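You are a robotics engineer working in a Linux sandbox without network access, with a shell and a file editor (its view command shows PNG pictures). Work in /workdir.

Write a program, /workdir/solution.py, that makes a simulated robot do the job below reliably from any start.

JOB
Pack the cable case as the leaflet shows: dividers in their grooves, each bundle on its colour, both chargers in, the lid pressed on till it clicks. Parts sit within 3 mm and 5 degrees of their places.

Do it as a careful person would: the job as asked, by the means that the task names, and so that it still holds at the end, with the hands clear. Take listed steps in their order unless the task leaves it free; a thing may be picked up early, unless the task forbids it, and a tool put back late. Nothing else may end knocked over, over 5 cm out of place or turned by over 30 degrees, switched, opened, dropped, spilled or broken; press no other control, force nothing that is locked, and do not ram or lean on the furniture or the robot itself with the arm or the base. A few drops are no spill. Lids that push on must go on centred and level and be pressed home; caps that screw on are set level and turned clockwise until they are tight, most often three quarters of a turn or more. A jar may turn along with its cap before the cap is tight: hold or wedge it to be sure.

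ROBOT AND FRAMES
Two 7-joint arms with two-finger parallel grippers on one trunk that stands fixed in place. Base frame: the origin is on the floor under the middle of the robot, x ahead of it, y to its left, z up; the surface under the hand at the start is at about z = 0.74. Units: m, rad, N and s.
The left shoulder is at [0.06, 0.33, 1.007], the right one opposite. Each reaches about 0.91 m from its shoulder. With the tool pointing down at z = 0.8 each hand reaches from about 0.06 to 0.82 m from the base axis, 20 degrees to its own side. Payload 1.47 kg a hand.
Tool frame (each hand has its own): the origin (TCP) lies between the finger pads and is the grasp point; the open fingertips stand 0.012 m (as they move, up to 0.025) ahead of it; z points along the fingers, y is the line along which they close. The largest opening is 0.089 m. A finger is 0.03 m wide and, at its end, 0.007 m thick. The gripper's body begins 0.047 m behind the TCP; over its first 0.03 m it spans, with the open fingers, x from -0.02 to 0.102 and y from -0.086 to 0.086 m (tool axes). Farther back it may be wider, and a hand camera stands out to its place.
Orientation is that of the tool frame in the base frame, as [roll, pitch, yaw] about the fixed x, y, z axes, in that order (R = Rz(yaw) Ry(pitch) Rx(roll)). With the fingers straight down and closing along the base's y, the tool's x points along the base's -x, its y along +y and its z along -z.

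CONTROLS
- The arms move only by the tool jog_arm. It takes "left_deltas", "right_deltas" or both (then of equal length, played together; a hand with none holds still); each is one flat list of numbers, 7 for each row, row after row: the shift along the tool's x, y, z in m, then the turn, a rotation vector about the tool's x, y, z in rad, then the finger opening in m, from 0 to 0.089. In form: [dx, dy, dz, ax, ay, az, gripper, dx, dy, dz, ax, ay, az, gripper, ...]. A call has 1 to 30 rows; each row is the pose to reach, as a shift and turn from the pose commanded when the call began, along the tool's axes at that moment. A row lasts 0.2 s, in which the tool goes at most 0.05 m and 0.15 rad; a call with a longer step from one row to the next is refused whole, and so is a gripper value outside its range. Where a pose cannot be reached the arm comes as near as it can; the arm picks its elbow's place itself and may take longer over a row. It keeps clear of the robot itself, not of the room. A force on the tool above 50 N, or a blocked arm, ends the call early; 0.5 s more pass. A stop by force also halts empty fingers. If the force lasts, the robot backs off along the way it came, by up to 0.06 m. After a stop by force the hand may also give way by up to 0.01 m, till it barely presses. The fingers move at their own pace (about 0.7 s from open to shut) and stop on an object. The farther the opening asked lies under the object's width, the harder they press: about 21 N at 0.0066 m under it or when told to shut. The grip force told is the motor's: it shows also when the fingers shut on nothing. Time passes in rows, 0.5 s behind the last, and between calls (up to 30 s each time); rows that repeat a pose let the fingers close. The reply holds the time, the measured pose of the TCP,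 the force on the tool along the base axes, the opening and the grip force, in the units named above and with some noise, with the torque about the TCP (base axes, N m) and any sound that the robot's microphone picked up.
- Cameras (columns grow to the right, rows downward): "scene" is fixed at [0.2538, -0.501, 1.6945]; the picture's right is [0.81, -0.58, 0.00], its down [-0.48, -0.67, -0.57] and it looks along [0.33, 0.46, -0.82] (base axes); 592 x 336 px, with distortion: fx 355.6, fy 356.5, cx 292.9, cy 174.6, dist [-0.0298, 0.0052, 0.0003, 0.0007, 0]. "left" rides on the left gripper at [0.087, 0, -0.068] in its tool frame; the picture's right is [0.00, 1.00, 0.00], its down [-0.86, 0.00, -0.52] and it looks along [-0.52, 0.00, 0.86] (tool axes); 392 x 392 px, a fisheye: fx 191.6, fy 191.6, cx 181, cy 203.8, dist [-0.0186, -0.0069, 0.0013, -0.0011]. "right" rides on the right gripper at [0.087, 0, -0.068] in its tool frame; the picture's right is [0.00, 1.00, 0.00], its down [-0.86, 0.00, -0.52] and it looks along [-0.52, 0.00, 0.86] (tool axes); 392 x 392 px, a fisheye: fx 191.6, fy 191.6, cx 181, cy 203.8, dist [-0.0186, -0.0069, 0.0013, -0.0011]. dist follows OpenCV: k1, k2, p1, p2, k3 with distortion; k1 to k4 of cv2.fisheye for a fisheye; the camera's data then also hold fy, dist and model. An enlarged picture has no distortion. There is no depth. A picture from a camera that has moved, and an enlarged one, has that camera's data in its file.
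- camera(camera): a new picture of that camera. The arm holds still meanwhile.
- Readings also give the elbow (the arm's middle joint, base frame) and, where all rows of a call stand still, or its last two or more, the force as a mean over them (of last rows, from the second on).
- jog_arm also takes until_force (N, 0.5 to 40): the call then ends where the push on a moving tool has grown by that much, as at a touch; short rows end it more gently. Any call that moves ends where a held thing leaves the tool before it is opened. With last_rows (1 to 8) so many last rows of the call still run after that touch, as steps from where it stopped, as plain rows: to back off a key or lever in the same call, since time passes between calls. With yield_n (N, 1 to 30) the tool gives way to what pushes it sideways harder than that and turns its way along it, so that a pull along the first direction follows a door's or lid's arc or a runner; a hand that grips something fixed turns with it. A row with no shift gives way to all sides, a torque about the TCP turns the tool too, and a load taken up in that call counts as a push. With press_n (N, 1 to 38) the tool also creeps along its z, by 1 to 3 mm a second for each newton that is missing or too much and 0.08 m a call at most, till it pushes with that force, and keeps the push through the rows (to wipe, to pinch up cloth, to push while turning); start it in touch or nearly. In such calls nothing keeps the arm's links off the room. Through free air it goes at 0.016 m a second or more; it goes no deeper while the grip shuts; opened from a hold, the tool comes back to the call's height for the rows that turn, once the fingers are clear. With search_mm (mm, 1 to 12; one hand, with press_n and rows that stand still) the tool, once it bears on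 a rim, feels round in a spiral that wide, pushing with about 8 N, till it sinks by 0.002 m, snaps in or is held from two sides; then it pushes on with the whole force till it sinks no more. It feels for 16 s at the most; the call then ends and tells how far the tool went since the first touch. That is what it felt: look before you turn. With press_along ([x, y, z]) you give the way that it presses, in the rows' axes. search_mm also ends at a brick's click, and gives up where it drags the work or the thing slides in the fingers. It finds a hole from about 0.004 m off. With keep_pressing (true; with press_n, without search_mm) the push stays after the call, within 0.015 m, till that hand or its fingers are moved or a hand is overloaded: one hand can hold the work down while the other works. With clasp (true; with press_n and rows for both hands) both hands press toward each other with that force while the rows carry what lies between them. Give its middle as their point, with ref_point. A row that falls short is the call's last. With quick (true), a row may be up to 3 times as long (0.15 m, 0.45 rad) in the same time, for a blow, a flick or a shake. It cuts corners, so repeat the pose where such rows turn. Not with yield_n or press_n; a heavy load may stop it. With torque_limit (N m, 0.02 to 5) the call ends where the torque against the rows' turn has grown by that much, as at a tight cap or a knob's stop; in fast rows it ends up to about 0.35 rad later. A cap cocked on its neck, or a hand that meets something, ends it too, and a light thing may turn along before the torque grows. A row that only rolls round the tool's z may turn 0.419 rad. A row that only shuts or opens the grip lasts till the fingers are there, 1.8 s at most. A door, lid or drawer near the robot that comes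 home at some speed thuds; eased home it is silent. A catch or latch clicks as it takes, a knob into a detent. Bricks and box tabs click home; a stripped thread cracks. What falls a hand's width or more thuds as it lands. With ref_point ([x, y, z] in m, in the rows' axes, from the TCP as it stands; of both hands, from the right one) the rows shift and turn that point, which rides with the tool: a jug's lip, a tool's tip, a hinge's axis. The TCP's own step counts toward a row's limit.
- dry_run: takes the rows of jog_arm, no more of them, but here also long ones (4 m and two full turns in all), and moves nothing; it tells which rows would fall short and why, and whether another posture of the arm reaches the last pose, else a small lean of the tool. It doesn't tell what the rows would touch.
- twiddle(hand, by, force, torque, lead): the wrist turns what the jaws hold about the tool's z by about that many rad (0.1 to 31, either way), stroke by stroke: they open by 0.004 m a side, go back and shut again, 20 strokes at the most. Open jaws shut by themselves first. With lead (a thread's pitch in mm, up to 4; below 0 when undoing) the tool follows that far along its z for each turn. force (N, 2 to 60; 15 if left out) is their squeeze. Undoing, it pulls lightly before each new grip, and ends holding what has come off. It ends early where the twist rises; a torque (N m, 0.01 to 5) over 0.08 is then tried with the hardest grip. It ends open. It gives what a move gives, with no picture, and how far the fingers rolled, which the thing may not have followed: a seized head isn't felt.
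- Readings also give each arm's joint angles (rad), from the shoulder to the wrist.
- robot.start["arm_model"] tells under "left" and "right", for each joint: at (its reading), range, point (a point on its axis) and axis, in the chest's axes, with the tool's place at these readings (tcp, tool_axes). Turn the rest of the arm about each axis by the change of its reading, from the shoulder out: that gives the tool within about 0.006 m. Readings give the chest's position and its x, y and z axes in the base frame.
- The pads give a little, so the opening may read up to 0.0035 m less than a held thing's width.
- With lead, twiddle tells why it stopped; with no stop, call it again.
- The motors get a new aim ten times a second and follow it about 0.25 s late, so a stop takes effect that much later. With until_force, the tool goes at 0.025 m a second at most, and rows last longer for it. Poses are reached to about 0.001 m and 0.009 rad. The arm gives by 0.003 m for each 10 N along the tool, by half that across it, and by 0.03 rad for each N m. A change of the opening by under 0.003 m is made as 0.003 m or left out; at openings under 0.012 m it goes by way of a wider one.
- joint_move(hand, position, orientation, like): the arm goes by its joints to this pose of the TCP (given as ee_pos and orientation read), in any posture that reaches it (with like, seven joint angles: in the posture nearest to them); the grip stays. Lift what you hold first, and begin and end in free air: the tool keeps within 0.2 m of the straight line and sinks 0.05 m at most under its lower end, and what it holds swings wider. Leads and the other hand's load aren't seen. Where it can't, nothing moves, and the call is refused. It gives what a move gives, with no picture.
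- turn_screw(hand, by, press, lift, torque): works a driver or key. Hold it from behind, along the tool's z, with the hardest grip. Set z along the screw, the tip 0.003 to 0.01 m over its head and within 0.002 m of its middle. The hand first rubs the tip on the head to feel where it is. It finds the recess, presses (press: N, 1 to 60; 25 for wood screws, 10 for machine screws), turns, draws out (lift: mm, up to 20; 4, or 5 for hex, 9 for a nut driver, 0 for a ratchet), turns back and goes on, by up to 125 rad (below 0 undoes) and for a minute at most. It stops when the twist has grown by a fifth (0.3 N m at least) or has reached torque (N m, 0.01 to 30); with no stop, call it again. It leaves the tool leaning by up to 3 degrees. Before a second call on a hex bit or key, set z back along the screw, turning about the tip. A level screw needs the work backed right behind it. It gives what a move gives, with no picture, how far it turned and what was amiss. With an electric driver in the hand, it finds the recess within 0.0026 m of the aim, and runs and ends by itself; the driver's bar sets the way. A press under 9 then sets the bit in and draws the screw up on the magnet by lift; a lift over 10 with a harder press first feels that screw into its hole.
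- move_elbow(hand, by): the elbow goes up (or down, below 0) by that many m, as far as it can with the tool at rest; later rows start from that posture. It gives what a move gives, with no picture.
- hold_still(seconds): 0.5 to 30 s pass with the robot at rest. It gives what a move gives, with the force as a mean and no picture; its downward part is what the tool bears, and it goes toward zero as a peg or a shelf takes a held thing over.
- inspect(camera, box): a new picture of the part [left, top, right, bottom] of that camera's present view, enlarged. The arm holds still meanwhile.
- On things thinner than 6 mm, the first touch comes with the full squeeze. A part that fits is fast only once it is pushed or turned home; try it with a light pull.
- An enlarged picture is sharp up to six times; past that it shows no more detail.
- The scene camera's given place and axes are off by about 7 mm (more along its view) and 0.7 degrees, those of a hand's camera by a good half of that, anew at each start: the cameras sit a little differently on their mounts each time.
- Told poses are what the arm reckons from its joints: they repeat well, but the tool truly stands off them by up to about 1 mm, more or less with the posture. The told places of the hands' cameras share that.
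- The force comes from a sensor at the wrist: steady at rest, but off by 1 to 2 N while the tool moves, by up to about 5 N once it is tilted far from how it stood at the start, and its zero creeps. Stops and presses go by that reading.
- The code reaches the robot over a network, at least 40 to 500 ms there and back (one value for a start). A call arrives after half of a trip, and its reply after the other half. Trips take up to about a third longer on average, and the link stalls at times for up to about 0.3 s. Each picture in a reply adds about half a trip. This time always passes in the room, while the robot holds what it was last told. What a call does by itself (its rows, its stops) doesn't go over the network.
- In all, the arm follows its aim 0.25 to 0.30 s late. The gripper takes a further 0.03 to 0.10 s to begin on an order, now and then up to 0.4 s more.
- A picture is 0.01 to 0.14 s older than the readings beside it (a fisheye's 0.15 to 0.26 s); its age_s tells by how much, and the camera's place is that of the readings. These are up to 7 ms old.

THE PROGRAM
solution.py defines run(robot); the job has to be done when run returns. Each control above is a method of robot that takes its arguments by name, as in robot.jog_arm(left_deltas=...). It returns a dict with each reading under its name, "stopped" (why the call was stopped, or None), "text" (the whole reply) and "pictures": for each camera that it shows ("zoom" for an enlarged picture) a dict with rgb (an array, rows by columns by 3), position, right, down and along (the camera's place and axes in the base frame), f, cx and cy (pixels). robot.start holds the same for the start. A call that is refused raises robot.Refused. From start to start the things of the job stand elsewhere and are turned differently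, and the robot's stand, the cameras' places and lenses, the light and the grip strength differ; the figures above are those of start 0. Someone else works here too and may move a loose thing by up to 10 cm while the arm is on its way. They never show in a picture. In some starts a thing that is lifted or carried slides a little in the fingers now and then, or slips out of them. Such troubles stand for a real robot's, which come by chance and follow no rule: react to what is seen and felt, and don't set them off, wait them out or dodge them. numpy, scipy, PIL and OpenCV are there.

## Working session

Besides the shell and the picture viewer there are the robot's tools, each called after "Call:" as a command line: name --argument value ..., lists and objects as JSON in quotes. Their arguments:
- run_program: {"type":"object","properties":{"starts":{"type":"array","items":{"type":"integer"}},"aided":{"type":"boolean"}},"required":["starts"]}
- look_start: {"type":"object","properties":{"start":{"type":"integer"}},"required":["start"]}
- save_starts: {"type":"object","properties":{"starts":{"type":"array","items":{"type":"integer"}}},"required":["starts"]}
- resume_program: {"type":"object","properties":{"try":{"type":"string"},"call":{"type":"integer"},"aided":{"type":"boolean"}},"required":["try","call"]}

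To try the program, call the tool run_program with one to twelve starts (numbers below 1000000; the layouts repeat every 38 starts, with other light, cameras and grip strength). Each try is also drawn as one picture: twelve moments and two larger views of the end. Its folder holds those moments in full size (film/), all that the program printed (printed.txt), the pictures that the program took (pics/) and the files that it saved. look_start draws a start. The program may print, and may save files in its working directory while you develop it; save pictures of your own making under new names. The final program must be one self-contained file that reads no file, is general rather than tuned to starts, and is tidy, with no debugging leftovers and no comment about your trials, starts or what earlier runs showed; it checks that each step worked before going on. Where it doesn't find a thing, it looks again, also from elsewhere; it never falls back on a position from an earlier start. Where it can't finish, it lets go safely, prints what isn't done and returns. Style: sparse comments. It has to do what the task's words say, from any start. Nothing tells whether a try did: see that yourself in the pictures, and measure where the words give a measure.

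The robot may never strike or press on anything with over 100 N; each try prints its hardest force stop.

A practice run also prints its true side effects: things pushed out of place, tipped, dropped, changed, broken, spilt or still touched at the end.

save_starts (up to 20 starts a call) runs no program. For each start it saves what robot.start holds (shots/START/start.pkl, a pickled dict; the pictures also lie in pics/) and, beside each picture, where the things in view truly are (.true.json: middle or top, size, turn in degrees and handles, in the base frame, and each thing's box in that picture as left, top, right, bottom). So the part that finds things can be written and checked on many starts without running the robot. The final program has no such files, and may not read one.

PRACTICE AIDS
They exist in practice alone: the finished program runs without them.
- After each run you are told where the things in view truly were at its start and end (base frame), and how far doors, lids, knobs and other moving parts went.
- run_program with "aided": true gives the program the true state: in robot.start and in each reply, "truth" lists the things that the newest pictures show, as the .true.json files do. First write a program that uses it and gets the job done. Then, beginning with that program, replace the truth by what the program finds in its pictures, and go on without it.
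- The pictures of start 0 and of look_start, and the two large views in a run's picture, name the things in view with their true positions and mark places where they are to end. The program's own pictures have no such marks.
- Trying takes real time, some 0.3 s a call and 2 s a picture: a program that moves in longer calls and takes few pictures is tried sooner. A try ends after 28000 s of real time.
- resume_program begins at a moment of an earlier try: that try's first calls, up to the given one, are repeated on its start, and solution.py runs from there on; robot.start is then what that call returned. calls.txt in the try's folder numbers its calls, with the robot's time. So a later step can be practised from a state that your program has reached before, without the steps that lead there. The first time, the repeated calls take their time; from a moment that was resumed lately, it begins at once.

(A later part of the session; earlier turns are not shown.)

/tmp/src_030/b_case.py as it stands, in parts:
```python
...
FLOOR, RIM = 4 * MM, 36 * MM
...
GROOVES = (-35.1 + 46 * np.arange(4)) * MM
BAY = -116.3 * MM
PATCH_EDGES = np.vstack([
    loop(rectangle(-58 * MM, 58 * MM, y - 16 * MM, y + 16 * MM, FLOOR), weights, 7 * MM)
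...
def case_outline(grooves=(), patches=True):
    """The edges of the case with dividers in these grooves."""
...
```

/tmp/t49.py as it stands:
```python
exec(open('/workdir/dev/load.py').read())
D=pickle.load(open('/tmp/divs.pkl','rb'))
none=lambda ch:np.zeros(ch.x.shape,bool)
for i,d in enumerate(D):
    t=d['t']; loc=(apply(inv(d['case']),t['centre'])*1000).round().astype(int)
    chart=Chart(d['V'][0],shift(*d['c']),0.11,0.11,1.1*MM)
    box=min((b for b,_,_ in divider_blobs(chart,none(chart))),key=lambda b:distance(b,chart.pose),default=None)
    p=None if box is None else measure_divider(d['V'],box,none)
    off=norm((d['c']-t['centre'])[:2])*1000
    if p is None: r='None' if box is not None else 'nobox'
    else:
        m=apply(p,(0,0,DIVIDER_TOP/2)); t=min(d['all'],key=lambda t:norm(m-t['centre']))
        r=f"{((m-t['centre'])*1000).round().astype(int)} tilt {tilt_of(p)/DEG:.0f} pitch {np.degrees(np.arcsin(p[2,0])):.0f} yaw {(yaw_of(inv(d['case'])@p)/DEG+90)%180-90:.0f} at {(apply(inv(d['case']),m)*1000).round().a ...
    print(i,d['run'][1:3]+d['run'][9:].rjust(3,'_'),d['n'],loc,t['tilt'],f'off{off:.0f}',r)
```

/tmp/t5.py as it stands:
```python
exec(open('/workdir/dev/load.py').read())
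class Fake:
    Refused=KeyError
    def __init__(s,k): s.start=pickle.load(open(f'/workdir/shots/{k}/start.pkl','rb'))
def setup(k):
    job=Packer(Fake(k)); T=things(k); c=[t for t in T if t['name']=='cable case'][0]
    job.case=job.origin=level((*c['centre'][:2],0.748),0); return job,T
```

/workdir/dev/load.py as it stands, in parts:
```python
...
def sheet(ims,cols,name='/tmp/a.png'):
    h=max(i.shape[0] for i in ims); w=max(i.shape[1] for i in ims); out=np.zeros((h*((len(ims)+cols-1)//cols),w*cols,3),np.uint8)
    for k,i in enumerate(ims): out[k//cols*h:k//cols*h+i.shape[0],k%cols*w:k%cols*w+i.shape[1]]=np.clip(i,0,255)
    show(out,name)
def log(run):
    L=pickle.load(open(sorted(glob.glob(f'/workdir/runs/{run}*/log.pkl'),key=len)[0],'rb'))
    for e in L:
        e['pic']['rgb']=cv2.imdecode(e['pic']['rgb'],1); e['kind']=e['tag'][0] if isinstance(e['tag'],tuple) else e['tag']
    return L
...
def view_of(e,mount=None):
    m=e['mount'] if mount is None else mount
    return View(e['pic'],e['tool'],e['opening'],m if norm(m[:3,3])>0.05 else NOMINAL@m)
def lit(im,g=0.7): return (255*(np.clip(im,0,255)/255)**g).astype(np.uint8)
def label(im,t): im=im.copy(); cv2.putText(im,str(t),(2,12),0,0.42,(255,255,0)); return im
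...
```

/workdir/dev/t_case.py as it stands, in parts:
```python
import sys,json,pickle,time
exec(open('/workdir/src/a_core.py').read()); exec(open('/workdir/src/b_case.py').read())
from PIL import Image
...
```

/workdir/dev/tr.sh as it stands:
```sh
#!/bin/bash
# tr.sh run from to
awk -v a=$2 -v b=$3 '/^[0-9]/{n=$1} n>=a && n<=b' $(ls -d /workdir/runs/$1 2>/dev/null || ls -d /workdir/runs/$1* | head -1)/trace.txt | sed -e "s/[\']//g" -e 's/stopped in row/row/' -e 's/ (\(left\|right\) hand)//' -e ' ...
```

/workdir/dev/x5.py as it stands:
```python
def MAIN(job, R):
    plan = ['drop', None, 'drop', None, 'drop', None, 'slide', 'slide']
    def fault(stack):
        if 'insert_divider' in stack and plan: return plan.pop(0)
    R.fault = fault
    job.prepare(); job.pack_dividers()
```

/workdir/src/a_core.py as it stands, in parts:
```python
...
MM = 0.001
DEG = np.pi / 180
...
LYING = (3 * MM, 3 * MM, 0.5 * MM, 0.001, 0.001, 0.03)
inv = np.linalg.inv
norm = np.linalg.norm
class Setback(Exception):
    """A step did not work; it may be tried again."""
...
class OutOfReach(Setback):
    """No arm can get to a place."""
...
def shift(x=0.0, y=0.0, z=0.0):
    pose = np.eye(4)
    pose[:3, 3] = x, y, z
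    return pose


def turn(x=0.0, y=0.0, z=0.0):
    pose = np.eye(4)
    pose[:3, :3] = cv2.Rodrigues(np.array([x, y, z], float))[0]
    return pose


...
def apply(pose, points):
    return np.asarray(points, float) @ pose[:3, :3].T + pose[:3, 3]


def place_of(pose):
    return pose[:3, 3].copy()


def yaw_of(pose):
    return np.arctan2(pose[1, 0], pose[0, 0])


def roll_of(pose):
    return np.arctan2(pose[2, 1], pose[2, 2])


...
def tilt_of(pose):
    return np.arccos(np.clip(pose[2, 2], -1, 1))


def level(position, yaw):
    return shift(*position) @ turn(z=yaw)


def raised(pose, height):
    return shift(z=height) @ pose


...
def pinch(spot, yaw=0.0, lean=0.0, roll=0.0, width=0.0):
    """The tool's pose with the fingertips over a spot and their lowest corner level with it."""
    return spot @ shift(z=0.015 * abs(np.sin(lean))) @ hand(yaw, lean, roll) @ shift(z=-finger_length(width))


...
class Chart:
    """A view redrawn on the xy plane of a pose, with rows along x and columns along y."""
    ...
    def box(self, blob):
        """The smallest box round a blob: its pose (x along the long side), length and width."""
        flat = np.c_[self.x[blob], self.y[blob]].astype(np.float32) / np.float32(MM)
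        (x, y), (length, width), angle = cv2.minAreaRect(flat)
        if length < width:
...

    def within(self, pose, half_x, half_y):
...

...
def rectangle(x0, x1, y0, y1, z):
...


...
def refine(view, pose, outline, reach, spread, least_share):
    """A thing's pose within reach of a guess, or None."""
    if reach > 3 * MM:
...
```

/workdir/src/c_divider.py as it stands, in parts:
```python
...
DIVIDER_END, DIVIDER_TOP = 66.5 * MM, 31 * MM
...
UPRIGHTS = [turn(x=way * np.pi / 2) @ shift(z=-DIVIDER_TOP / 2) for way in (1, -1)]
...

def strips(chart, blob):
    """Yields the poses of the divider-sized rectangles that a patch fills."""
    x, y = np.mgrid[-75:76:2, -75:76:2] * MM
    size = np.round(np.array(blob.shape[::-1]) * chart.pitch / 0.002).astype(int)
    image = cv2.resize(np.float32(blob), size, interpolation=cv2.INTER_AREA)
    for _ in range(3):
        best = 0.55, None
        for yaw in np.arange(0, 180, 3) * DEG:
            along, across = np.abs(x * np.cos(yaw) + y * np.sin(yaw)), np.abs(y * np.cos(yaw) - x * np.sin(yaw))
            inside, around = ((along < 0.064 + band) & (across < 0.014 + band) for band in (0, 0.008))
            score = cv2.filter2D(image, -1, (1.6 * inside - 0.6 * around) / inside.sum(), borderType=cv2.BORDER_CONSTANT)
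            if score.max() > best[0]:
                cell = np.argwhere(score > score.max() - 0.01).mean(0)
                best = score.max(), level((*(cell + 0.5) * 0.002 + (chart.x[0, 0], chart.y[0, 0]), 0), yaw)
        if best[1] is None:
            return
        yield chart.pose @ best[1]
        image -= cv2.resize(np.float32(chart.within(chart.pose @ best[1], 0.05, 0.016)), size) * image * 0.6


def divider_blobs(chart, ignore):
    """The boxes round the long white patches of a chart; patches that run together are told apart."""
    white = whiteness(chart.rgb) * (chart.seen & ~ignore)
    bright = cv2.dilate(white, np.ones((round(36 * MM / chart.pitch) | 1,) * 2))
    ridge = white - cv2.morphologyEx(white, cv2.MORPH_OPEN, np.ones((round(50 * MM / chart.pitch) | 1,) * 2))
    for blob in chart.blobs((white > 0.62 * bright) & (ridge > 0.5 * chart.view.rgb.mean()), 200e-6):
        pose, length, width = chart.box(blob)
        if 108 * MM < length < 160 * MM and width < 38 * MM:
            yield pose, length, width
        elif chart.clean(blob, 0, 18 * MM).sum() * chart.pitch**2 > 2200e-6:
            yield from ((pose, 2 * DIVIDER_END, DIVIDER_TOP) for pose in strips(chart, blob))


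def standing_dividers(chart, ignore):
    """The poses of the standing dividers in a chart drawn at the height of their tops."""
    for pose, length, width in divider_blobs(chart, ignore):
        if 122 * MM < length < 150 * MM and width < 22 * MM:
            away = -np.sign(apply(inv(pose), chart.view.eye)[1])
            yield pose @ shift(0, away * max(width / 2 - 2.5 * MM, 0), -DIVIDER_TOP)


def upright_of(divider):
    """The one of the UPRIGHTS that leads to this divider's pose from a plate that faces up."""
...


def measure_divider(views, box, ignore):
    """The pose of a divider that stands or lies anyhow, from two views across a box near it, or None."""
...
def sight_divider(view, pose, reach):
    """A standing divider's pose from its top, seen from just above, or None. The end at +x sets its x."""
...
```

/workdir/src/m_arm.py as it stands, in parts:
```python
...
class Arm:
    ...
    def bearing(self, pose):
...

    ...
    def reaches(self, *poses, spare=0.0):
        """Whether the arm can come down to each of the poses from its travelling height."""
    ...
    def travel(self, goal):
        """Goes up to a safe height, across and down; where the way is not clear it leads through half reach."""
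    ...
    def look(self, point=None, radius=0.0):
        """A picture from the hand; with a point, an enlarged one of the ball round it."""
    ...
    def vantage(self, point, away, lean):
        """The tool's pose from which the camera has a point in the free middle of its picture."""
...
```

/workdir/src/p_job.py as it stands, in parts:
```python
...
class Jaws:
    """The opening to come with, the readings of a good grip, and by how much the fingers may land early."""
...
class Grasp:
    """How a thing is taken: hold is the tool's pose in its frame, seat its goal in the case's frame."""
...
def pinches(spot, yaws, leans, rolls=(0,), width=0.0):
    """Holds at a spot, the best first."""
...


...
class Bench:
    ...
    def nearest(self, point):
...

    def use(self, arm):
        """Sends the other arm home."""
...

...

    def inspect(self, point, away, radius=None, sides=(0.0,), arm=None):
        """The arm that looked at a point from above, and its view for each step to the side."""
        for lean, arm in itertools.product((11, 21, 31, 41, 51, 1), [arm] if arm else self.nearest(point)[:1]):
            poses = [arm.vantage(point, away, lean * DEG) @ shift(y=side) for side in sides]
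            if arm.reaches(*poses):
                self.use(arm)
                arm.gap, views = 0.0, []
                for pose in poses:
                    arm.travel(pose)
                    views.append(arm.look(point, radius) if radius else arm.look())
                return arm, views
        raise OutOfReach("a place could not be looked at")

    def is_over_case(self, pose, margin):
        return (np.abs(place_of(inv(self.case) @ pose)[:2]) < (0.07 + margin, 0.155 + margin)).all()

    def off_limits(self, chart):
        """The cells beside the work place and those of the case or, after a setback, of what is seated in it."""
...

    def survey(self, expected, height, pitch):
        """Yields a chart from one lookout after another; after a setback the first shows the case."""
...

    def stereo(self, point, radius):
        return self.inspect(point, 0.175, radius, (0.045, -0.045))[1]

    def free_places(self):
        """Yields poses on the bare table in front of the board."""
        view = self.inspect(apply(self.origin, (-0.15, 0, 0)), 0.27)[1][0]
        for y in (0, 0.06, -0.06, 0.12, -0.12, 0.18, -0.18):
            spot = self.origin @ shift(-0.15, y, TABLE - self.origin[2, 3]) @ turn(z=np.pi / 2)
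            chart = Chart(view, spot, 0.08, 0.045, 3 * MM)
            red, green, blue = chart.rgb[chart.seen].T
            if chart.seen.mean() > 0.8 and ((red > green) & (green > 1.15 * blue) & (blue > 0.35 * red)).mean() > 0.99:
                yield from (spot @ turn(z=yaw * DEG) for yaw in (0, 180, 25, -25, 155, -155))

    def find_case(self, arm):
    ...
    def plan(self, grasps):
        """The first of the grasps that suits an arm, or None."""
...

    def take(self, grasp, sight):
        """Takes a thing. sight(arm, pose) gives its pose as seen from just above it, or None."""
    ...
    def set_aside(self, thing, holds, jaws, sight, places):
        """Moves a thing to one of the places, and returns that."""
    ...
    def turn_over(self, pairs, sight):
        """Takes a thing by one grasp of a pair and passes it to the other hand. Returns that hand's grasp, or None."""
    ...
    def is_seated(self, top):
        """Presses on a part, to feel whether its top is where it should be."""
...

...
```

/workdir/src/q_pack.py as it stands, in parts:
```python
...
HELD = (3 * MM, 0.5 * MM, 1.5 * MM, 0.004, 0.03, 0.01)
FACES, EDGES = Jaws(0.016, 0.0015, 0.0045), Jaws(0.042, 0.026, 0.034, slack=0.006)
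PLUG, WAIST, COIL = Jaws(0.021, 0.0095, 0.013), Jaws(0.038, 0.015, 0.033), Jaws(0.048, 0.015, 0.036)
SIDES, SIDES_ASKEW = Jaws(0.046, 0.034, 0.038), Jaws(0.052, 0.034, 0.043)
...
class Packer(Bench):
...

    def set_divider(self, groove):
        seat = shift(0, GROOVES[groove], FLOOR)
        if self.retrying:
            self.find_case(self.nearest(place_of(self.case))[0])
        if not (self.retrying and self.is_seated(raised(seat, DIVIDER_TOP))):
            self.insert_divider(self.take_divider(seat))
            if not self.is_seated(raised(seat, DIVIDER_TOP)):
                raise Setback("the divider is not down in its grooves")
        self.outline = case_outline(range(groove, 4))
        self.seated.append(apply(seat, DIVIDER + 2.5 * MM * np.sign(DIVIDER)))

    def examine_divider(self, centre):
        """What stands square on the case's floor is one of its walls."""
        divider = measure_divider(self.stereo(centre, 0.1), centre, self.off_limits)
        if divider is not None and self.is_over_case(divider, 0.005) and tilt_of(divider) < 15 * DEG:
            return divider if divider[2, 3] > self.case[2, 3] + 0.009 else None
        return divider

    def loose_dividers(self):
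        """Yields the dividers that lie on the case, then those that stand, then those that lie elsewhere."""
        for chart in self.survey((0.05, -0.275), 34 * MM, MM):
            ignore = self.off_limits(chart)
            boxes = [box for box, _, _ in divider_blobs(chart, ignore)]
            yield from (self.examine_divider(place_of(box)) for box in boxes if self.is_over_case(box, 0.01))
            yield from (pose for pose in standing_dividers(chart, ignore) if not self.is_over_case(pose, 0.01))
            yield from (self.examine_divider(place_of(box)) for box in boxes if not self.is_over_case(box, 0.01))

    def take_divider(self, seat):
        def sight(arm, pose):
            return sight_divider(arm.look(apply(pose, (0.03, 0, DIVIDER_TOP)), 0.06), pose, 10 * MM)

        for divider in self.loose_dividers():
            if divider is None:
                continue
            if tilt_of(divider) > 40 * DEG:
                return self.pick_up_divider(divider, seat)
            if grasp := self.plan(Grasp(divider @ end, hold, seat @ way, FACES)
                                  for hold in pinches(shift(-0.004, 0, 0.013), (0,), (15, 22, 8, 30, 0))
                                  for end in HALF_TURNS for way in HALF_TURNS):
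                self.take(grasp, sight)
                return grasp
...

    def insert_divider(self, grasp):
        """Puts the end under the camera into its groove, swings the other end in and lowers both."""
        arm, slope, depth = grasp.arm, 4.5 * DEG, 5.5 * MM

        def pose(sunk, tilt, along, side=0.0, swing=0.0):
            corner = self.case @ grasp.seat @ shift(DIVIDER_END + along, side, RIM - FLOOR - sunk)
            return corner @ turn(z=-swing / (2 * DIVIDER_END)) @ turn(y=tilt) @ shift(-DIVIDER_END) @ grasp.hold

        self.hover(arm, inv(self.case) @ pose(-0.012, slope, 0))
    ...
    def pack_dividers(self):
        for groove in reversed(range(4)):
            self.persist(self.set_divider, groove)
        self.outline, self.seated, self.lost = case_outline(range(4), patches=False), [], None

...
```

```bash
cd /workdir; python3 - <<'EOF'
import re
def sub(path, old, new):
    s=open(path).read(); assert s.count(old)==1,(path,old,s.count(old)); open(path,'w').write(s.replace(old,new))
def between(path, start, end, new):
    s=open(path).read(); a=s.index(start); b=s.index(end,a); open(path,'w').write(s[:a]+new+s[b:])
between('src/c_divider.py','def strips(','def divider_blobs','''def strips(chart, blob):
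    """Yields the poses of the divider-sized rectangles that a patch fills."""
    every = round(2 * MM / chart.pitch)
    x, y = np.mgrid[-44:45, -44:45] * every * chart.pitch
    image, masks = np.float32(blob[::every, ::every]), {}
    for yaw in np.arange(0, 180, 3) * DEG:
        along, across = np.abs(x * np.cos(yaw) + y * np.sin(yaw)), np.abs(y * np.cos(yaw) - x * np.sin(yaw))
        inside, around = ((along < 0.064 + band) & (across < 0.014 + band) for band in (0, 0.008))
        masks[yaw] = (1.6 * inside - 0.6 * around) / inside.sum()
    for _ in range(3):
        scores = {yaw: cv2.filter2D(image, -1, mask, borderType=cv2.BORDER_CONSTANT) for yaw, mask in masks.items()}
        yaw, score = max(scores.items(), key=lambda item: item[1].max())
        if score.max() < 0.55:
            return
        middle = chart.points[::every, ::every][score > score.max() - 0.01].mean(0)
        yield (pose := level(middle, yaw_of(chart.pose) + yaw))
        image[chart.within(pose, 0.05, 0.016)[::every, ::every]] *= 0.4


''')
between('src/p_job.py','    def inspect(self','    def is_over_case','''    def inspect(self, point, away, radius=None, steps=((0, 0, 0),), arm=None):
        """The arm that looked at a point from above, and its view after each of the steps to the side."""
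        for lean, arm in itertools.product((11, 21, 31, 41, 51, 1), [arm] if arm else self.nearest(point)[:1]):
            poses = [shift(*side) @ arm.vantage(point, away, lean * DEG) for side in steps]
            if arm.reaches(*poses):
                self.use(arm)
                arm.gap, views = 0.0, []
                for pose in poses:
                    arm.travel(pose)
                    views.append(arm.look(point, radius) if radius else arm.look())
                return arm, views
        raise OutOfReach("a place could not be looked at")

''')
between('src/p_job.py','    def stereo(self','    def free_places','''    def stereo(self, point, radius, across=None):
        """Two views of a point from places that lie apart along a direction, by default side by side."""
        outward = turn(z=self.nearest(point)[0].bearing(shift(*point)))
        across = outward[:3, 1] if across is None else across
        steps = np.outer(np.array([0.045, -0.045]) - 0.015 * (across @ outward[:3, 0]), across)
        return self.inspect(point, 0.175, radius, steps)[1]

''')
between('src/q_pack.py','    def set_divider','    def insert_divider','''    def set_divider(self, groove):
        seat = shift(0, GROOVES[groove], FLOOR)
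        if self.retrying:
            self.find_case(self.nearest(place_of(self.case))[0])
        if not (self.retrying and self.is_seated(raised(seat, DIVIDER_TOP))):
            self.insert_divider(self.take_divider(seat, walls=[*CROSS_WALLS, *GROOVES[groove + 1:]]))
            if not self.is_seated(raised(seat, DIVIDER_TOP)):
                raise Setback("the divider is not down in its grooves")
        self.outline = case_outline(range(groove, 4))

    def examine_divider(self, box):
        with suppress(OutOfReach):
            return measure_divider(self.stereo(place_of(box), 0.1, box[:3, 1]), box, self.off_limits)

    def loose_dividers(self, walls):
        """Yields the dividers that lie on the case, then those that stand on the board, then the others."""
        for chart in self.survey((0.05, -0.275), 34 * MM, MM):
            ignore = self.off_limits(chart)
            boxes = [box for box, _, _ in divider_blobs(chart, ignore) if not is_wall(inv(self.case) @ box, walls)]
            yield from (self.examine_divider(box) for box in boxes if self.is_over_case(box, 0.01))
            yield from (pose for pose in standing_dividers(chart, ignore)
                        if not self.is_over_case(pose, 0.01) and (inv(self.origin) @ pose)[0, 3] > -0.07)
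            yield from (self.examine_divider(box) for box in boxes if not self.is_over_case(box, 0.01))

    def take_divider(self, seat, walls):
        def sight(arm, pose):
            return sight_divider(arm.look(apply(pose, (0.03, 0, DIVIDER_TOP)), 0.06), pose, 10 * MM)

        for divider in self.loose_dividers(walls):
            if divider is None:
                continue
            if tilt_of(divider) > 40 * DEG:
                return self.pick_up_divider(divider, seat)
            if grasp := self.plan(Grasp(divider @ end, hold, seat @ way, FACES)
                                  for hold in pinches(shift(-0.004, 0, 0.013), (0,), (15, 22, 8, 30, 0))
                                  for end in HALF_TURNS for way in HALF_TURNS):
                self.take(grasp, sight)
                return grasp
        raise Setback("no divider was found")

    def pick_up_divider(self, divider, seat):
        """One hand takes a fallen divider by its edges, and the other takes it from there by its faces."""
        def sight(arm, pose):
            upright = upright_of(pose)
            view = arm.look(apply(pose, (0, 0, DIVIDER_TOP / 2)), 0.085)
            seen = refine(view, pose @ inv(upright), plate_outline, 7 * MM, LYING, 0.45)
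            return None if seen is None else seen @ upright

        def pairs(plate):
            by_edges = pinch(shift(-0.05, 0, -3 * MM), np.pi, width=DIVIDER_TOP)
            by_faces = pinch(shift(0.004, 0, 0.013), 0, 15 * DEG)
            for place, end, upright, way in itertools.product(places[:4], HALF_TURNS, UPRIGHTS, HALF_TURNS):
                lying = inv(self.case) @ place @ upright
                yield (Grasp(plate @ end @ upright, inv(upright) @ by_edges, lying, EDGES),
                       Grasp(place, by_faces, seat @ way, FACES))

        places = list(self.free_places())
        for _ in range(3):
            upright = upright_of(divider)
            plate = divider @ inv(upright)
            is_free = tilt_of(plate) < 5 * DEG and plate[2, 3] < self.case[2, 3] + 5 * MM
            if is_free and not self.is_over_case(plate, 0.03) and (grasp := self.turn_over(pairs(plate), sight)):
                return grasp
            topside = inv(upright) @ turn(x=np.clip(roll_of(plate), -20 * DEG, 20 * DEG) - roll_of(plate))
            holds = [topside @ pinch(shift(x * MM, 0, -0.01), yaw, lean * DEG, roll * DEG, DIVIDER_TOP)
                     for lean, roll in itertools.product((0, 8), (0, 5, -5))
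                     for x in (0, 15, -15, 30, -30, 45, -45) for yaw in (0, np.pi)]
            place = self.set_aside(divider, holds, EDGES_ASKEW, sight, (raised(place @ upright, 0.01) for place in places))
            if (divider := self.examine_divider(place @ inv(upright))) is None or tilt_of(divider) < 40 * DEG:
                break
        raise Setback("the fallen divider could not be stood up")

''')
sub('src/q_pack.py','''FACES, EDGES = Jaws(0.016, 0.0015, 0.0045), Jaws(0.042, 0.026, 0.034, slack=0.006)
''','''FACES = Jaws(0.016, 0.0015, 0.0045)
EDGES, EDGES_ASKEW = Jaws(0.042, 0.026, 0.034, slack=0.006), Jaws(0.042, 0.0015, 0.034, slack=0.011)
''')
sub('src/q_pack.py','''        self.outline, self.seated, self.lost = case_outline(range(4), patches=False), [], None''','''        self.outline, self.lost = case_outline(range(4), patches=False), None''')
sub('src/b_case.py','''BAY = -116.3 * MM
''','''BAY, CROSS_WALLS = -116.3 * MM, np.array([-152, -81.5, 152]) * MM
''')
sub('src/c_divider.py','''def standing_dividers(''','''def is_wall(box, cross_walls):
    """Whether a box, in the case's frame, shows one of its walls."""
    (along_x, x), (along_y, y) = box[:2, ::3]
    if abs(along_x) > 0.996:
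        return abs(x) < 0.02 and np.abs(y - 0.95 * np.array(cross_walls)).min() < 0.016
    return abs(along_y) > 0.996 and abs(abs(x) - 0.064) < 0.014 and abs(y) < 0.11


def standing_dividers(''')
EOF
grep -n "sides\|\.inspect(" src/*.py | grep -v '"""' | head -20
cat > /tmp/t53.py <<'EOF'
# overlay boxes on survey pictures of dividers: RUN [max]
exec(open('/workdir/dev/load.py').read())
exec(open('/tmp/t5.py').read().split('\n',1)[1])
ims=[]
for run in sys.argv[1].split(','):
    L=log(run); k=int(run.split('start')[1]); job,_=setup(k%38); job.origin=[e for e in L if 'calibrate' not in e['stack']][0]['case']
    for e in L:
        if 'survey' in e['stack'] and 'loose_dividers' in e['stack']:
            v=view_of(e); job.case=e['case']; job.retrying=True
            c=v.eye+0.27*v.camera[:3,:3]@(0,-0.33,0.94)
            if norm((c-place_of(job.case))[:2])>0.02: continue
            chart=Chart(v,raised(job.case,0.034),0.16,0.22,MM); im=lit(chart.rgb)
            T=[apply(inv(job.case),t['centre'])*1000 for t in e['truth'] if t['name']=='case divider' and t['tilt']<3]
            walls=[*CROSS_WALLS]+[t[1]*MM for t in T if abs(t[0])<4 and abs(t[2]-19)<1.5]
            if not any(t['name']=='case divider' and t['tilt']>1 and job.is_over_case(shift(*t['centre']),0.03) for t in e['truth']) and len(ims)%3: continue
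            for p,l,w in divider_blobs(chart,job.off_limits(chart)):
                q=apply(inv(chart.pose)@p,rectangle(-l/2,l/2,-w/2,w/2,0))[:,1::-1]
                cv2.polylines(im,[np.int32((q+(0.22,0.16))/chart.pitch)],True,(0,255,255) if is_wall(inv(job.case)@p,walls) else (255,0,255))
            ims.append(label(im[50:-50,30:-30],f"{run} {e['n']}"))
print(len(ims)); sheet(ims[int(sys.argv[2]):][:16],4)
EOF
python3 /tmp/t53.py 038_start30,038_start16,038_start1,037_start23 0
```

```text
src/a_core.py:292:    sides = [(a, b) for a, b in zip(hull, np.roll(hull, -1, 0)) if norm(b - a) > 0.6 * spacing]
src/a_core.py:293:    return np.vstack([edge(a, b, weights, spacing) for a, b in sides])
src/d_bundle.py:5:# outline, and the heights of its two sides.
src/m_arm.py:229:                return self.view(self.robot.inspect(camera=self.side, box=box.tolist())["pictures"]["zoom"])
src/p_job.py:118:                arm, (view,) = self.inspect(place_of(spot), 0.27)
src/p_job.py:126:        return self.inspect(point, 0.175, radius, steps)[1]
src/p_job.py:130:        view = self.inspect(apply(self.origin, (-0.15, 0, 0)), 0.27)[1][0]
src/p_job.py:144:                view = self.inspect(apply(self.origin, (x, y, 0)), 0.29, arm=arm)[1][0]
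27
```

View /tmp/a.png

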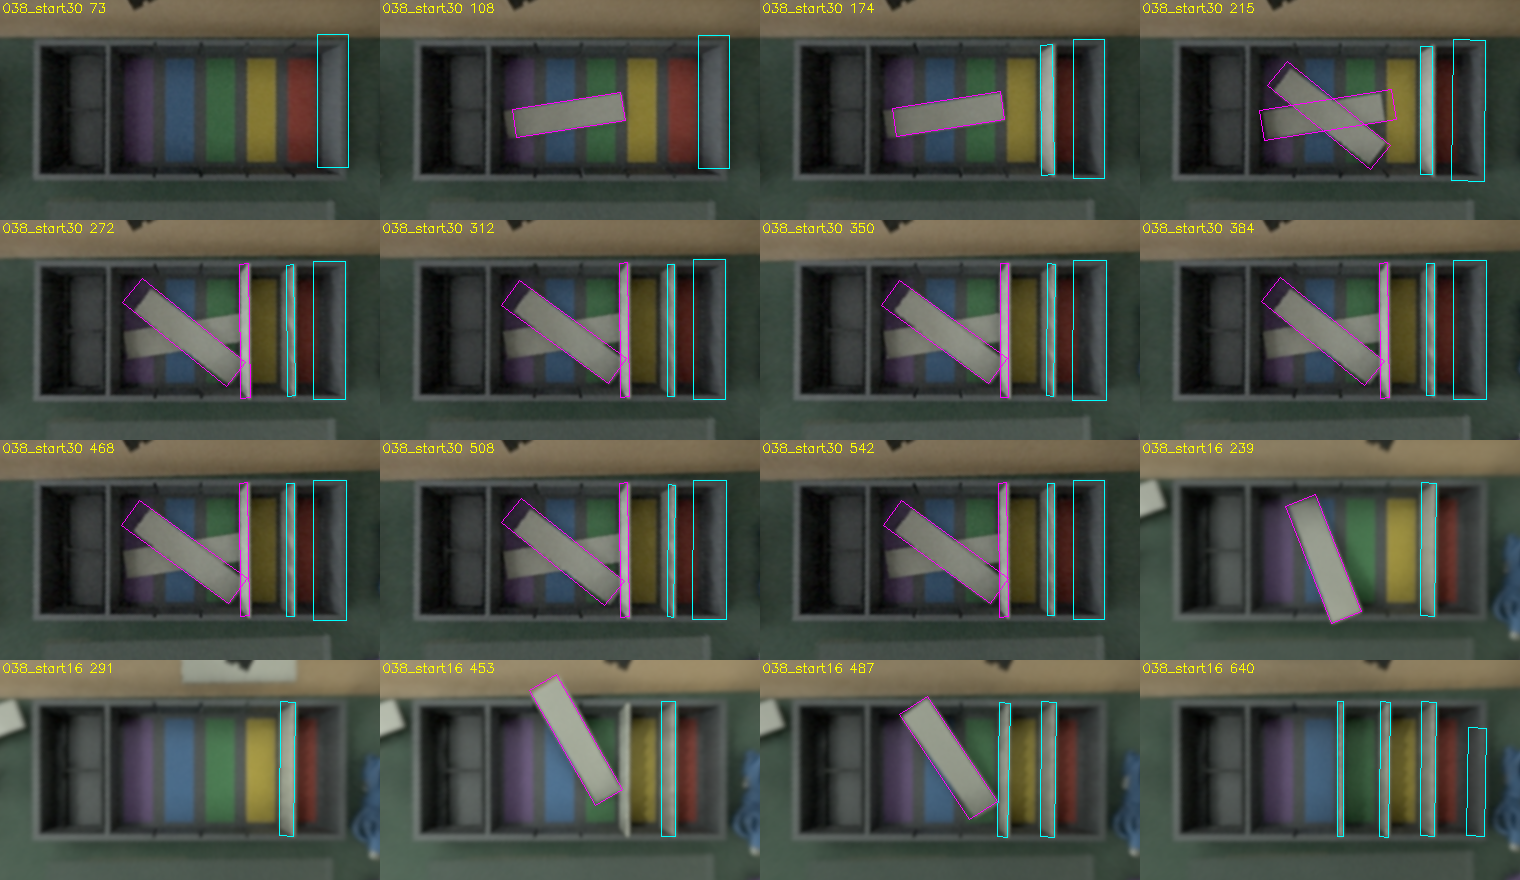

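```bash
cd /workdir; cat runs/038_start30/printed.txt | head -30; dev/tr.sh 038_start30 108 135 | cut -c1-150; python3 /tmp/t53.py 038_start30,038_start16,038_start1,037_start23 16
```

```text
  # 58 stopped in row 7 (right hand): the held thing left the tool; the commanded pose is now the
set_divider: the right arm stopped in row 7 (right hand): the held thing left the tool; the commanded pose is now the measured one
  # at 59
  ## drop 93 at [ -35. -282.   55.]
set_divider: the right arm the held thing left the tool
  # at 94
  # 159 stopped in row 7 (right hand): the held thing left the tool; the commanded pose is now the
set_divider: the right arm stopped in row 7 (right hand): the held thing left the tool; the commanded pose is now the measured one
  # at 160
  ## drop 200 at [  38. -280.   54.]
set_divider: the right arm the held thing left the tool
  # at 201
set_divider: the divider is not down in its grooves
  # at 258
set_divider: the grip read 0.0000 m
  # at 296
set_divider: the grip read 0.0000 m
  # at 334
set_divider: the grip read 0.0000 m
  # at 370
set_divider: no divider was found
  # at 452
set_divider: the grip read 0.0000 m
  # at 492
set_divider: the grip read 0.0000 m
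  # at 528
set_divider: it is no longer where it was
  # at 566
GAVE UP it is no longer where it was
probes 11

109 t187.9 travel.swing right [-38. -68.3 124.5] F[0.3, -1.3, -0.1] el-0.29,-0.0 op0.0 g23.0 
110 t189.0 move.play right [-38.4 -68.7 124.5] F[0.1, -0.7, -0.4] el-0.29,-0.0 op0.0 g22.7 
112 t190.6 travel.swing right [-78.3 11.4 124.5] F[0.4, -1.0, -0.2] el-0.27,0.0 op0.0 g22.4 
113 t191.8 move.play right [-78.6 11.8 124.4] F[0.3, -0.8, -0.2] el-0.27,0.0 op0.0 g22.3 
115 t194.2 travel.swing right [133. -41. 124.5] F[0.7, -1.0, -0.6] el-0.25,0.0 op0.0 g22.7 
116 t195.4 move.play right [132.5 -40.8 124.4] F[0.2, -0.6, -0.4] el-0.25,0.0 op0.0 g22.1 
118 t196.9 travel.swing right [ 99.2 41.1 124.3] F[0.1, -1.2, -1.0] el-0.22,0.0 op0.0 g22.7 
119 t198.1 move.play right [ 98.8 42.1 124.5] F[0.4, -0.8, -0.2] el-0.22,0.0 op0.0 g22.8 
121 t200.4 travel.swing right [ -18.9 -271. 185. ] F[0.5, -0.7, -0.1] el-0.33,-0.0 op0.0 g22.8 
122 t201.6 move.play right [ -18.7 -270.7 185.1] F[0.2, -0.6, -0.2] el-0.33,-0.0 op0.0 g22.9 
124 t205.2 travel.swing right [ 2.6 -290.5 116.6] F[0.3, -1.0, -0.6] el-0.35,0.0 op0.0 g22.7 
125 t206.6 move.play right [ 2.2 -290.6 83.9] F[0.1, -0.9, -0.5] el-0.36,0.0 op0.016 g0.1 
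127 t208.1 move.play right [ 1.6 -291.6 83.9] F[0.1, -0.8, -0.5] el-0.36,0.0 op0.016 g0.1 
128 t212.2 take.feel right [ 1.7 -290.9 44. ] F[0.3, -0.9, -0.3] el-0.36,0.1 op0.016 g0.1 
129 t213.4 take.grip right [ 1.8 -290.9 44.1] F[0.4, -1.0, -0.3] el-0.36,0.1 op0.0029 g24.4 
130 t215.6 move.play right [ 1.7 -291.6 89.2] F[0.2, -0.8, -0.8] el-0.36,0.1 op0.0029 g24.9 | divider [ 3.7 0.1 27.6] yaw -90.0 tilt 0
131 t216.8 move.play right [ 1.8 -291.8 95.4] F[0.2, -1.0, -0.9] el-0.36,0.1 op0.0029 g24.8 | divider [ 3.8 0. 27.8] yaw -90.0 tilt 0
132 t221.8 glide.play right [-6.4 90.3 95.3] F[0.4, -1.1, -0.4] el-0.19,-0.2 op0.0029 g25.0 | divider [ 3. 0.5 27.9] yaw -177.0 tilt 4
133 t222.9 glide.play right [ -7.1 103.7 95.5] F[0.4, -0.8, -0.3] el-0.18,-0.2 op0.0029 g25.3 | divider [ 3.9 0.7 28.2] yaw -180.0 tilt 5
134 t224.1 move.play right [ -6.6 103. 95.2] F[0.1, -1.1, -0.6] el-0.18,-0.2 op0.0029 g25.3 | divider [ 3.4 -0. 27.8] yaw -180.0 tilt 5
27
```

View /tmp/a.png

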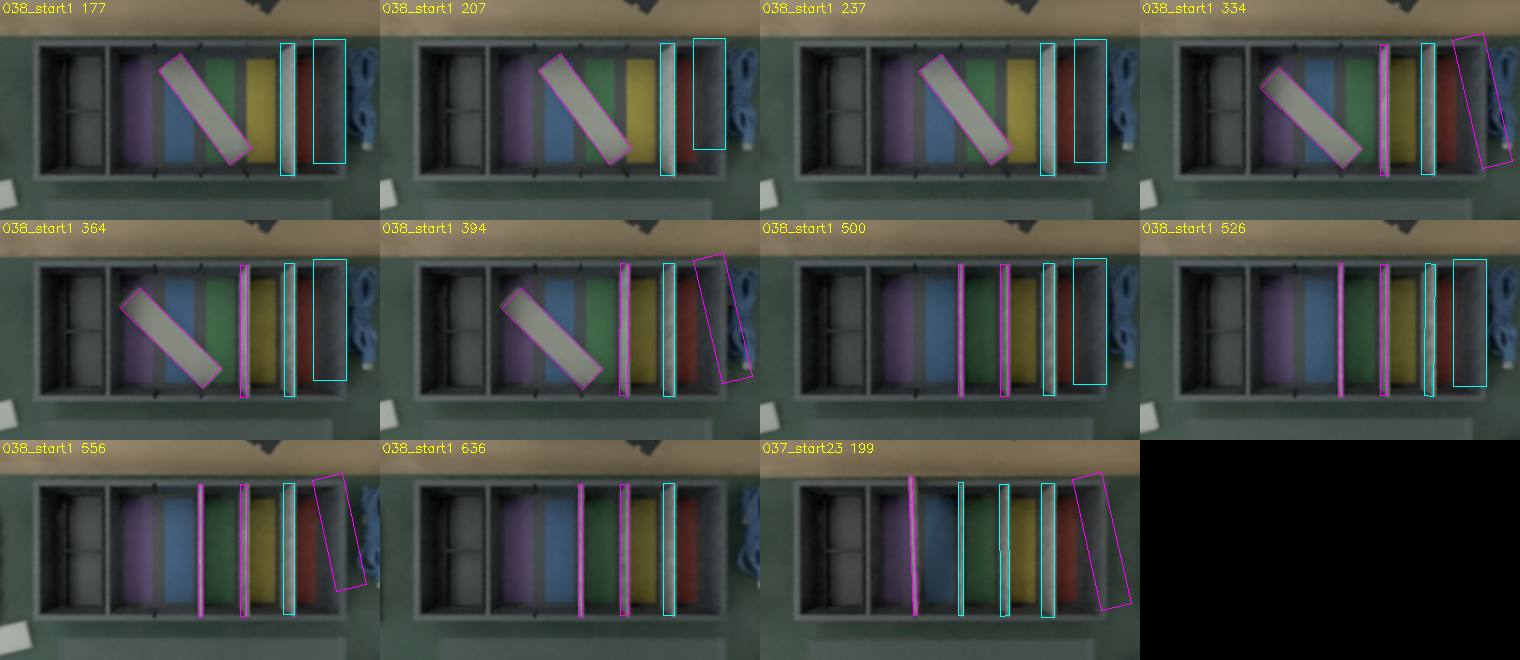

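```bash
cd /workdir; python3 - <<'EOF'
def sub(path, old, new):
    s=open(path).read(); assert s.count(old)==1,(path,old,s.count(old)); open(path,'w').write(s.replace(old,new))
sub('src/c_divider.py','''        if 108 * MM < length < 160 * MM and width < 38 * MM:''','''        if 108 * MM < length < 160 * MM and width < min(38 * MM, 1.7 * blob.sum() * chart.pitch**2 / length):''')
EOF
python3 /tmp/t53.py 038_start30,038_start16,038_start1,037_start23 11; python3 /tmp/t49.py | tr -s ' ' | grep -c tilt; ./build.sh dev/rec.py dev/run.py dev/x5.py
```

```text
27
51
1943 solution.py
```

Call:
run_program --starts '[35,30,12,7]' --aided true

```text
start 35: the program ran to its end; ended at 542 s after 359 calls; force stops 0; side effects: none; picture: runs/039_start35/film.png
truly, at the start (base frame, m): case divider middle [0.51, -0.09, 0.766], turned -90.0 degrees; case divider middle [0.546, -0.09, 0.766], turned -90.0 degrees; case divider middle [0.582, -0.09, 0.766], turned -90.0 degrees; case divider middle [0.618, -0.09, 0.766], turned -90.0 degrees; cable bundle middle [0.716, 0.471, 0.761], turned 3.0 degrees; cable bundle middle [0.654, 0.564, 0.758], turned -38.0 degrees; cable bundle middle [0.519, 0.575, 0.757], turned -149.0 degrees; cable bundle middle [0.563, 0.389, 0.761], turned -6.0 degrees; cable bundle middle [0.716, 0.402, 0.761], turned 0.0 degrees; travel charger middle [0.758, -0.063, 0.759], turned 37.0 degrees; travel charger middle [0.684, -0.145, 0.759], turned 134.0 degrees; case lid middle [0.718, 0.19, 0.762], turned -90.0 degrees; cable case middle [0.545, 0.19, 0.766], turned -90.0 degrees; orange t-shirt middle [0.537, -0.335, 0.767], its own corners (two of the hem, then the upper outer ends) [[0.528, -0.374, 0.746],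 [0.546, -0.388, 0.745], [0.628, -0.342, 0.746], [0.458, -0.431, 0.745]], the middle of its top edge [0.489, -0.331, 0.745], 25% lying open; laundry basket middle [0.55, -0.342, 0.76], turned -90.0 degrees; green work board middle [0.628, 0.19, 0.75], turned -90.0 degrees
truly, at the end (base frame, m): case divider middle [0.523, -0.013, 0.749], turned -150.0 degrees; case divider middle [0.546, -0.1, 0.766], turned -90.0 degrees; case divider middle [0.582, -0.09, 0.766], turned -90.0 degrees; case divider middle [0.618, -0.09, 0.766], turned -90.0 degrees; cable bundle middle [0.716, 0.471, 0.761], turned 3.0 degrees; cable bundle middle [0.654, 0.564, 0.758], turned -38.0 degrees; cable bundle middle [0.519, 0.575, 0.757], turned -149.0 degrees; cable bundle middle [0.563, 0.389, 0.761], turned -6.0 degrees; cable bundle middle [0.716, 0.402, 0.761], turned 0.0 degrees; travel charger middle [0.758, -0.063, 0.759], turned 37.0 degrees; travel charger middle [0.684, -0.145, 0.759], turned 134.0 degrees; case lid middle [0.718, 0.19, 0.762], turned -90.0 degrees; cable case middle [0.545, 0.19, 0.766], turned -90.0 degrees; green work board middle [0.628, 0.19, 0.75], turned -90.0 degrees; orange t-shirt middle [0.537, -0.335, 0.767], its own corners (two of the hem, then the upper outer ends) [[0.528, -0.374, 0.746], [0.546, -0.388, 0.745], [0.628, -0.342, 0.746], [0.458, -0.431, 0.745]], the middle of its top edge [0.489, -0.331, 0.745], 25% lying open; laundry basket middle [0.55, -0.342, 0.76], turned -90.0 degrees
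  ## drop 64 at [ -35. -280.   55.]
set_divider: the left arm the held thing left the tool
  # at 65
set_divider: the fingers met something
  # at 99
set_divider: the fingers met something
  # at 133
set_divider: the fingers met something
  # at 167
set_divider: the grip read 0.0000 m
  # at 202
set_divider: the fingers met something
  # at 234
set_divider: the fingers met something
  # at 266
set_divider: the fingers met something
  # at 296
set_divider: the fingers met something
  # at 326
set_divider: the fingers met something
  # at 356
GAVE UP the fingers met something
probes 
0:

start 30: the program ran to its end; ended at 502 s after 287 calls; force stops 0; side effects: none; picture: runs/039_start30/film.png
truly, at the start (base frame, m): case divider middle [0.561, -0.34, 0.766], turned -90.0 degrees; case divider middle [0.597, -0.34, 0.766], turned -90.0 degrees; case divider middle [0.633, -0.34, 0.766], turned -90.0 degrees; case divider middle [0.669, -0.34, 0.766], turned -90.0 degrees; cable bundle middle [0.765, 0.221, 0.761], turned 3.0 degrees; cable bundle middle [0.755, 0.29, 0.761], turned -2.0 degrees; cable bundle middle [0.626, 0.305, 0.759], turned -46.0 degrees; cable bundle middle [0.61, 0.175, 0.761], turned -5.0 degrees; cable bundle middle [0.765, 0.152, 0.761], turned 0.0 degrees; travel charger middle [0.77, -0.281, 0.759], turned 148.0 degrees; travel charger middle [0.763, -0.365, 0.759], turned 63.0 degrees; case lid middle [0.768, -0.06, 0.762], turned -90.0 degrees; orange t-shirt middle [0.587, -0.585, 0.767], its own corners (two of the hem, then the upper outer ends) [[0.578, -0.624, 0.746], [0.596, -0.638, 0.745], [0.678, -0.592, 0.746], [0.508, -0.681, 0.745]], the middle of its top edge [0.539, -0.581, 0.745], 25%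 lying open; laundry basket middle [0.6, -0.592, 0.76], turned -90.0 degrees; cable case middle [0.595, -0.06, 0.766], turned -90.0 degrees; green work board middle [0.678, -0.06, 0.75], turned -90.0 degrees
truly, at the end (base frame, m): case divider middle [0.6, 0.044, 0.767], turned 180.0 degrees; case divider middle [0.6, -0.002, 0.767], turned 180.0 degrees; case divider middle [0.6, -0.048, 0.767], turned 180.0 degrees; case divider middle [0.599, -0.094, 0.767], turned 180.0 degrees; cable bundle middle [0.766, 0.221, 0.761], turned 3.0 degrees; cable bundle middle [0.755, 0.29, 0.761], turned -2.0 degrees; cable bundle middle [0.626, 0.306, 0.759], turned -46.0 degrees; cable bundle middle [0.611, 0.175, 0.761], turned -5.0 degrees; cable bundle middle [0.766, 0.152, 0.761], turned 0.0 degrees; travel charger middle [0.77, -0.281, 0.759], turned 148.0 degrees; travel charger middle [0.763, -0.365, 0.759], turned 63.0 degrees; case lid middle [0.768, -0.06, 0.762], turned -90.0 degrees; cable case middle [0.599, -0.059, 0.766], turned -90.0 degrees; green work board middle [0.678, -0.06, 0.75], turned -90.0 degrees; amenity leaflet middle [0.964, -0.255, 0.873], turned -90.0 degrees
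  ## drop 62 at [ -34. -281.   55.]
set_divider: the right arm the held thing left the tool
  # at 63
  ## drop 159 at [  74. -282.   55.]
set_divider: the right arm the held thing left the tool
  # at 160
  ## drop 216 at [  38. -282.   54.]
set_divider: the right arm the held thing left the tool
  # at 217
  ## slide 270 [-1.57 -1.17  0.03]
probes 1111
4: div(1,0,0,0,t180)!!

start 12: the program ran to its end; ended at 1214 s after 874 calls; force stops 0; side effects: none; picture: runs/039_start12/film.png
truly, at the start (base frame, m): case divider middle [0.51, -0.19, 0.766], turned -90.0 degrees; case divider middle [0.546, -0.19, 0.766], turned -90.0 degrees; case divider middle [0.582, -0.19, 0.766], turned -90.0 degrees; case divider middle [0.618, -0.19, 0.766], turned -90.0 degrees; cable bundle middle [0.716, 0.371, 0.761], turned 3.0 degrees; cable bundle middle [0.729, 0.454, 0.761], turned -8.0 degrees; cable bundle middle [0.537, 0.463, 0.757], turned -109.0 degrees; cable bundle middle [0.585, 0.337, 0.761], turned -4.0 degrees; cable bundle middle [0.716, 0.302, 0.761], turned 0.0 degrees; travel charger middle [0.744, -0.169, 0.759], turned -132.0 degrees; travel charger middle [0.715, -0.235, 0.759], turned -85.0 degrees; case lid middle [0.718, 0.09, 0.762], turned -90.0 degrees; cable case middle [0.545, 0.09, 0.766], turned -90.0 degrees; orange t-shirt middle [0.537, -0.435, 0.767], its own corners (two of the hem, then the upper outer ends) [[0.528, -0.474, 0.746], [0.546, -0.488, 0.745], [0.628, -0.442, 0.746], [0.458, -0.531, 0.745]], the middle of its top edge [0.488, -0.431, 0.745], 25% lying open; laundry basket middle [0.55, -0.442, 0.76], turned -90.0 degrees; green work board middle [0.628, 0.09, 0.75], turned -90.0 degrees
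truly, at the end (base frame, m): case divider middle [0.539, -0.084, 0.776], turned -61.0 degrees; case divider middle [0.549, 0.194, 0.767], turned 179.0 degrees; case divider middle [0.549, 0.102, 0.767], turned -1.0 degrees; case divider middle [0.549, 0.149, 0.767], turned 179.0 degrees; cable bundle middle [0.716, 0.371, 0.761], turned 3.0 degrees; cable bundle middle [0.729, 0.454, 0.761], turned -8.0 degrees; cable bundle middle [0.537, 0.463, 0.757], turned -109.0 degrees; cable bundle middle [0.585, 0.337, 0.761], turned -4.0 degrees; cable bundle middle [0.716, 0.302, 0.761], turned 0.0 degrees; travel charger middle [0.744, -0.169, 0.759], turned -132.0 degrees; travel charger middle [0.716, -0.235, 0.759], turned -85.0 degrees; case lid middle [0.718, 0.09, 0.762], turned -90.0 degrees; orange t-shirt middle [0.537, -0.435, 0.767], its own corners (two of the hem, then the upper outer ends) [[0.528, -0.474, 0.746], [0.546, -0.488, 0.745], [0.628, -0.442, 0.746], [0.458, -0.531, 0.745]], the middle of its top edge [0.488, -0.431, 0.745], 25% lying open; laundry basket middle [0.55, -0.442, 0.76], turned -90.0 degrees; cable case leaflet middle [0.914, 0.335, 0.873], turned -90.0 degrees; cable case middle [0.548, 0.091, 0.766], turned -91.0 degrees
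  ## drop 64 at [ -34. -280.   55.]
set_divider: the left arm the held thing left the tool
  # at 65
  ## drop 136 at [  73. -281.   56.]
set_divider: the right arm the held thing left the tool
  # at 137
  ## drop 256 at [  38. -292.   55.]
set_divider: the right arm the held thing left the tool
  # at 257
set_divider: no divider was found
  # at 373
set_divider: no divider was found
  # at 427
set_divider: no divider was found
  # at 481
set_divider: no divider was found
  # at 541
set_divider: no divider was found
  # at 595
set_divider: no divider was found
  # at 649
set_divider: no divider was found
  # at 709
set_divider: no divider was found
  # at 763
set_divider: no divider was found
  # at 817
set_divider: no divider was found
  # at 871
GAVE UP no divider was found
probes 111
3: div(0,1,0,0,t180)!!

start 7: the program ran to its end; ended at 718 s after 494 calls; force stops 0; side effects: none; picture: runs/039_start7/film.png
truly, at the start (base frame, m): case divider middle [0.51, -0.24, 0.766], turned -90.0 degrees; case divider middle [0.546, -0.24, 0.766], turned -90.0 degrees; case divider middle [0.582, -0.24, 0.766], turned -90.0 degrees; case divider middle [0.618, -0.24, 0.766], turned -90.0 degrees; cable bundle middle [0.716, 0.321, 0.761], turned 3.0 degrees; cable bundle middle [0.533, 0.373, 0.761], turned -19.0 degrees; cable bundle middle [0.569, 0.233, 0.761], turned 9.0 degrees; cable bundle middle [0.574, 0.306, 0.761], turned 178.0 degrees; cable bundle middle [0.716, 0.252, 0.761], turned 0.0 degrees; travel charger middle [0.681, -0.194, 0.759], turned -49.0 degrees; travel charger middle [0.724, -0.269, 0.759], turned -75.0 degrees; case lid middle [0.708, 0.02, 0.762], turned 92.0 degrees; cable case middle [0.545, 0.04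, 0.766], turned -90.0 degrees; orange t-shirt middle [0.537, -0.485, 0.767], its own corners (two of the hem, then the upper outer ends) [[0.528, -0.524, 0.746], [0.546, -0.538, 0.745], [0.628, -0.492, 0.746], [0.458, -0.581, 0.745]], the middle of its top edge [0.488, -0.481, 0.745], 25% lying open; green work board middle [0.628, 0.04, 0.75], turned -90.0 degrees; laundry basket middle [0.55, -0.492, 0.76], turned -90.0 degrees
truly, at the end (base frame, m): case divider middle [0.524, -0.221, 0.761], turned -90.0 degrees; case divider middle [0.546, -0.242, 0.766], turned -90.0 degrees; case divider middle [0.547, 0.144, 0.767], turned 180.0 degrees; case divider middle [0.394, 0.22, 0.741], turned 90.0 degrees; cable bundle middle [0.716, 0.321, 0.761], turned 3.0 degrees; cable bundle middle [0.533, 0.373, 0.761], turned -19.0 degrees; cable bundle middle [0.569, 0.233, 0.761], turned 9.0 degrees; cable bundle middle [0.574, 0.306, 0.761], turned 178.0 degrees; cable bundle middle [0.716, 0.252, 0.761], turned 0.0 degrees; travel charger middle [0.681, -0.194, 0.759], turned -49.0 degrees; travel charger middle [0.724, -0.269, 0.759], turned -75.0 degrees; case lid middle [0.708, 0.02, 0.762], turned 92.0 degrees; cable case middle [0.546, 0.041, 0.766], turned -90.0 degrees; orange t-shirt middle [0.537, -0.485, 0.767], its own corners (two of the hem, then the upper outer ends) [[0.528, -0.524, 0.746], [0.546, -0.538, 0.745], [0.628, -0.492, 0.746], [0.458, -0.581, 0.745]], the middle of its top edge [0.488, -0.481, 0.745], 25% lying open; laundry basket middle [0.55, -0.492, 0.76], turned -90.0 degrees; green work board middle [0.628, 0.04, 0.75], turned -90.0 degrees
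  ## drop 62 at [ -32. -281.   55.]
set_divider: the right arm the held thing left the tool
  # at 63
  ## drop 124 at [  75. -281.   56.]
set_divider: the right arm the held thing left the tool
  # at 125
set_divider: the fingers met something
  # at 163
set_divider: the fingers met something
  # at 201
  # 264 stopped in row 6 (left hand): the held thing left the tool; the commanded pose is now the 
set_divider: the left arm stopped in row 6 (left hand): the held thing left the tool; the commanded pose is now the measured one
  # at 265
set_divider: the fallen divider could not be stood up
  # at 303
set_divider: the grip read 0.0000 m
  # at 337
set_divider: the grip read 0.0000 m
  # at 373
set_divider: it lies out of reach
  # at 403
set_divider: it is no longer where it was
  # at 439
set_divider: the fingers met something
  # at 491
GAVE UP the fingers met something
probes 1
1:
```

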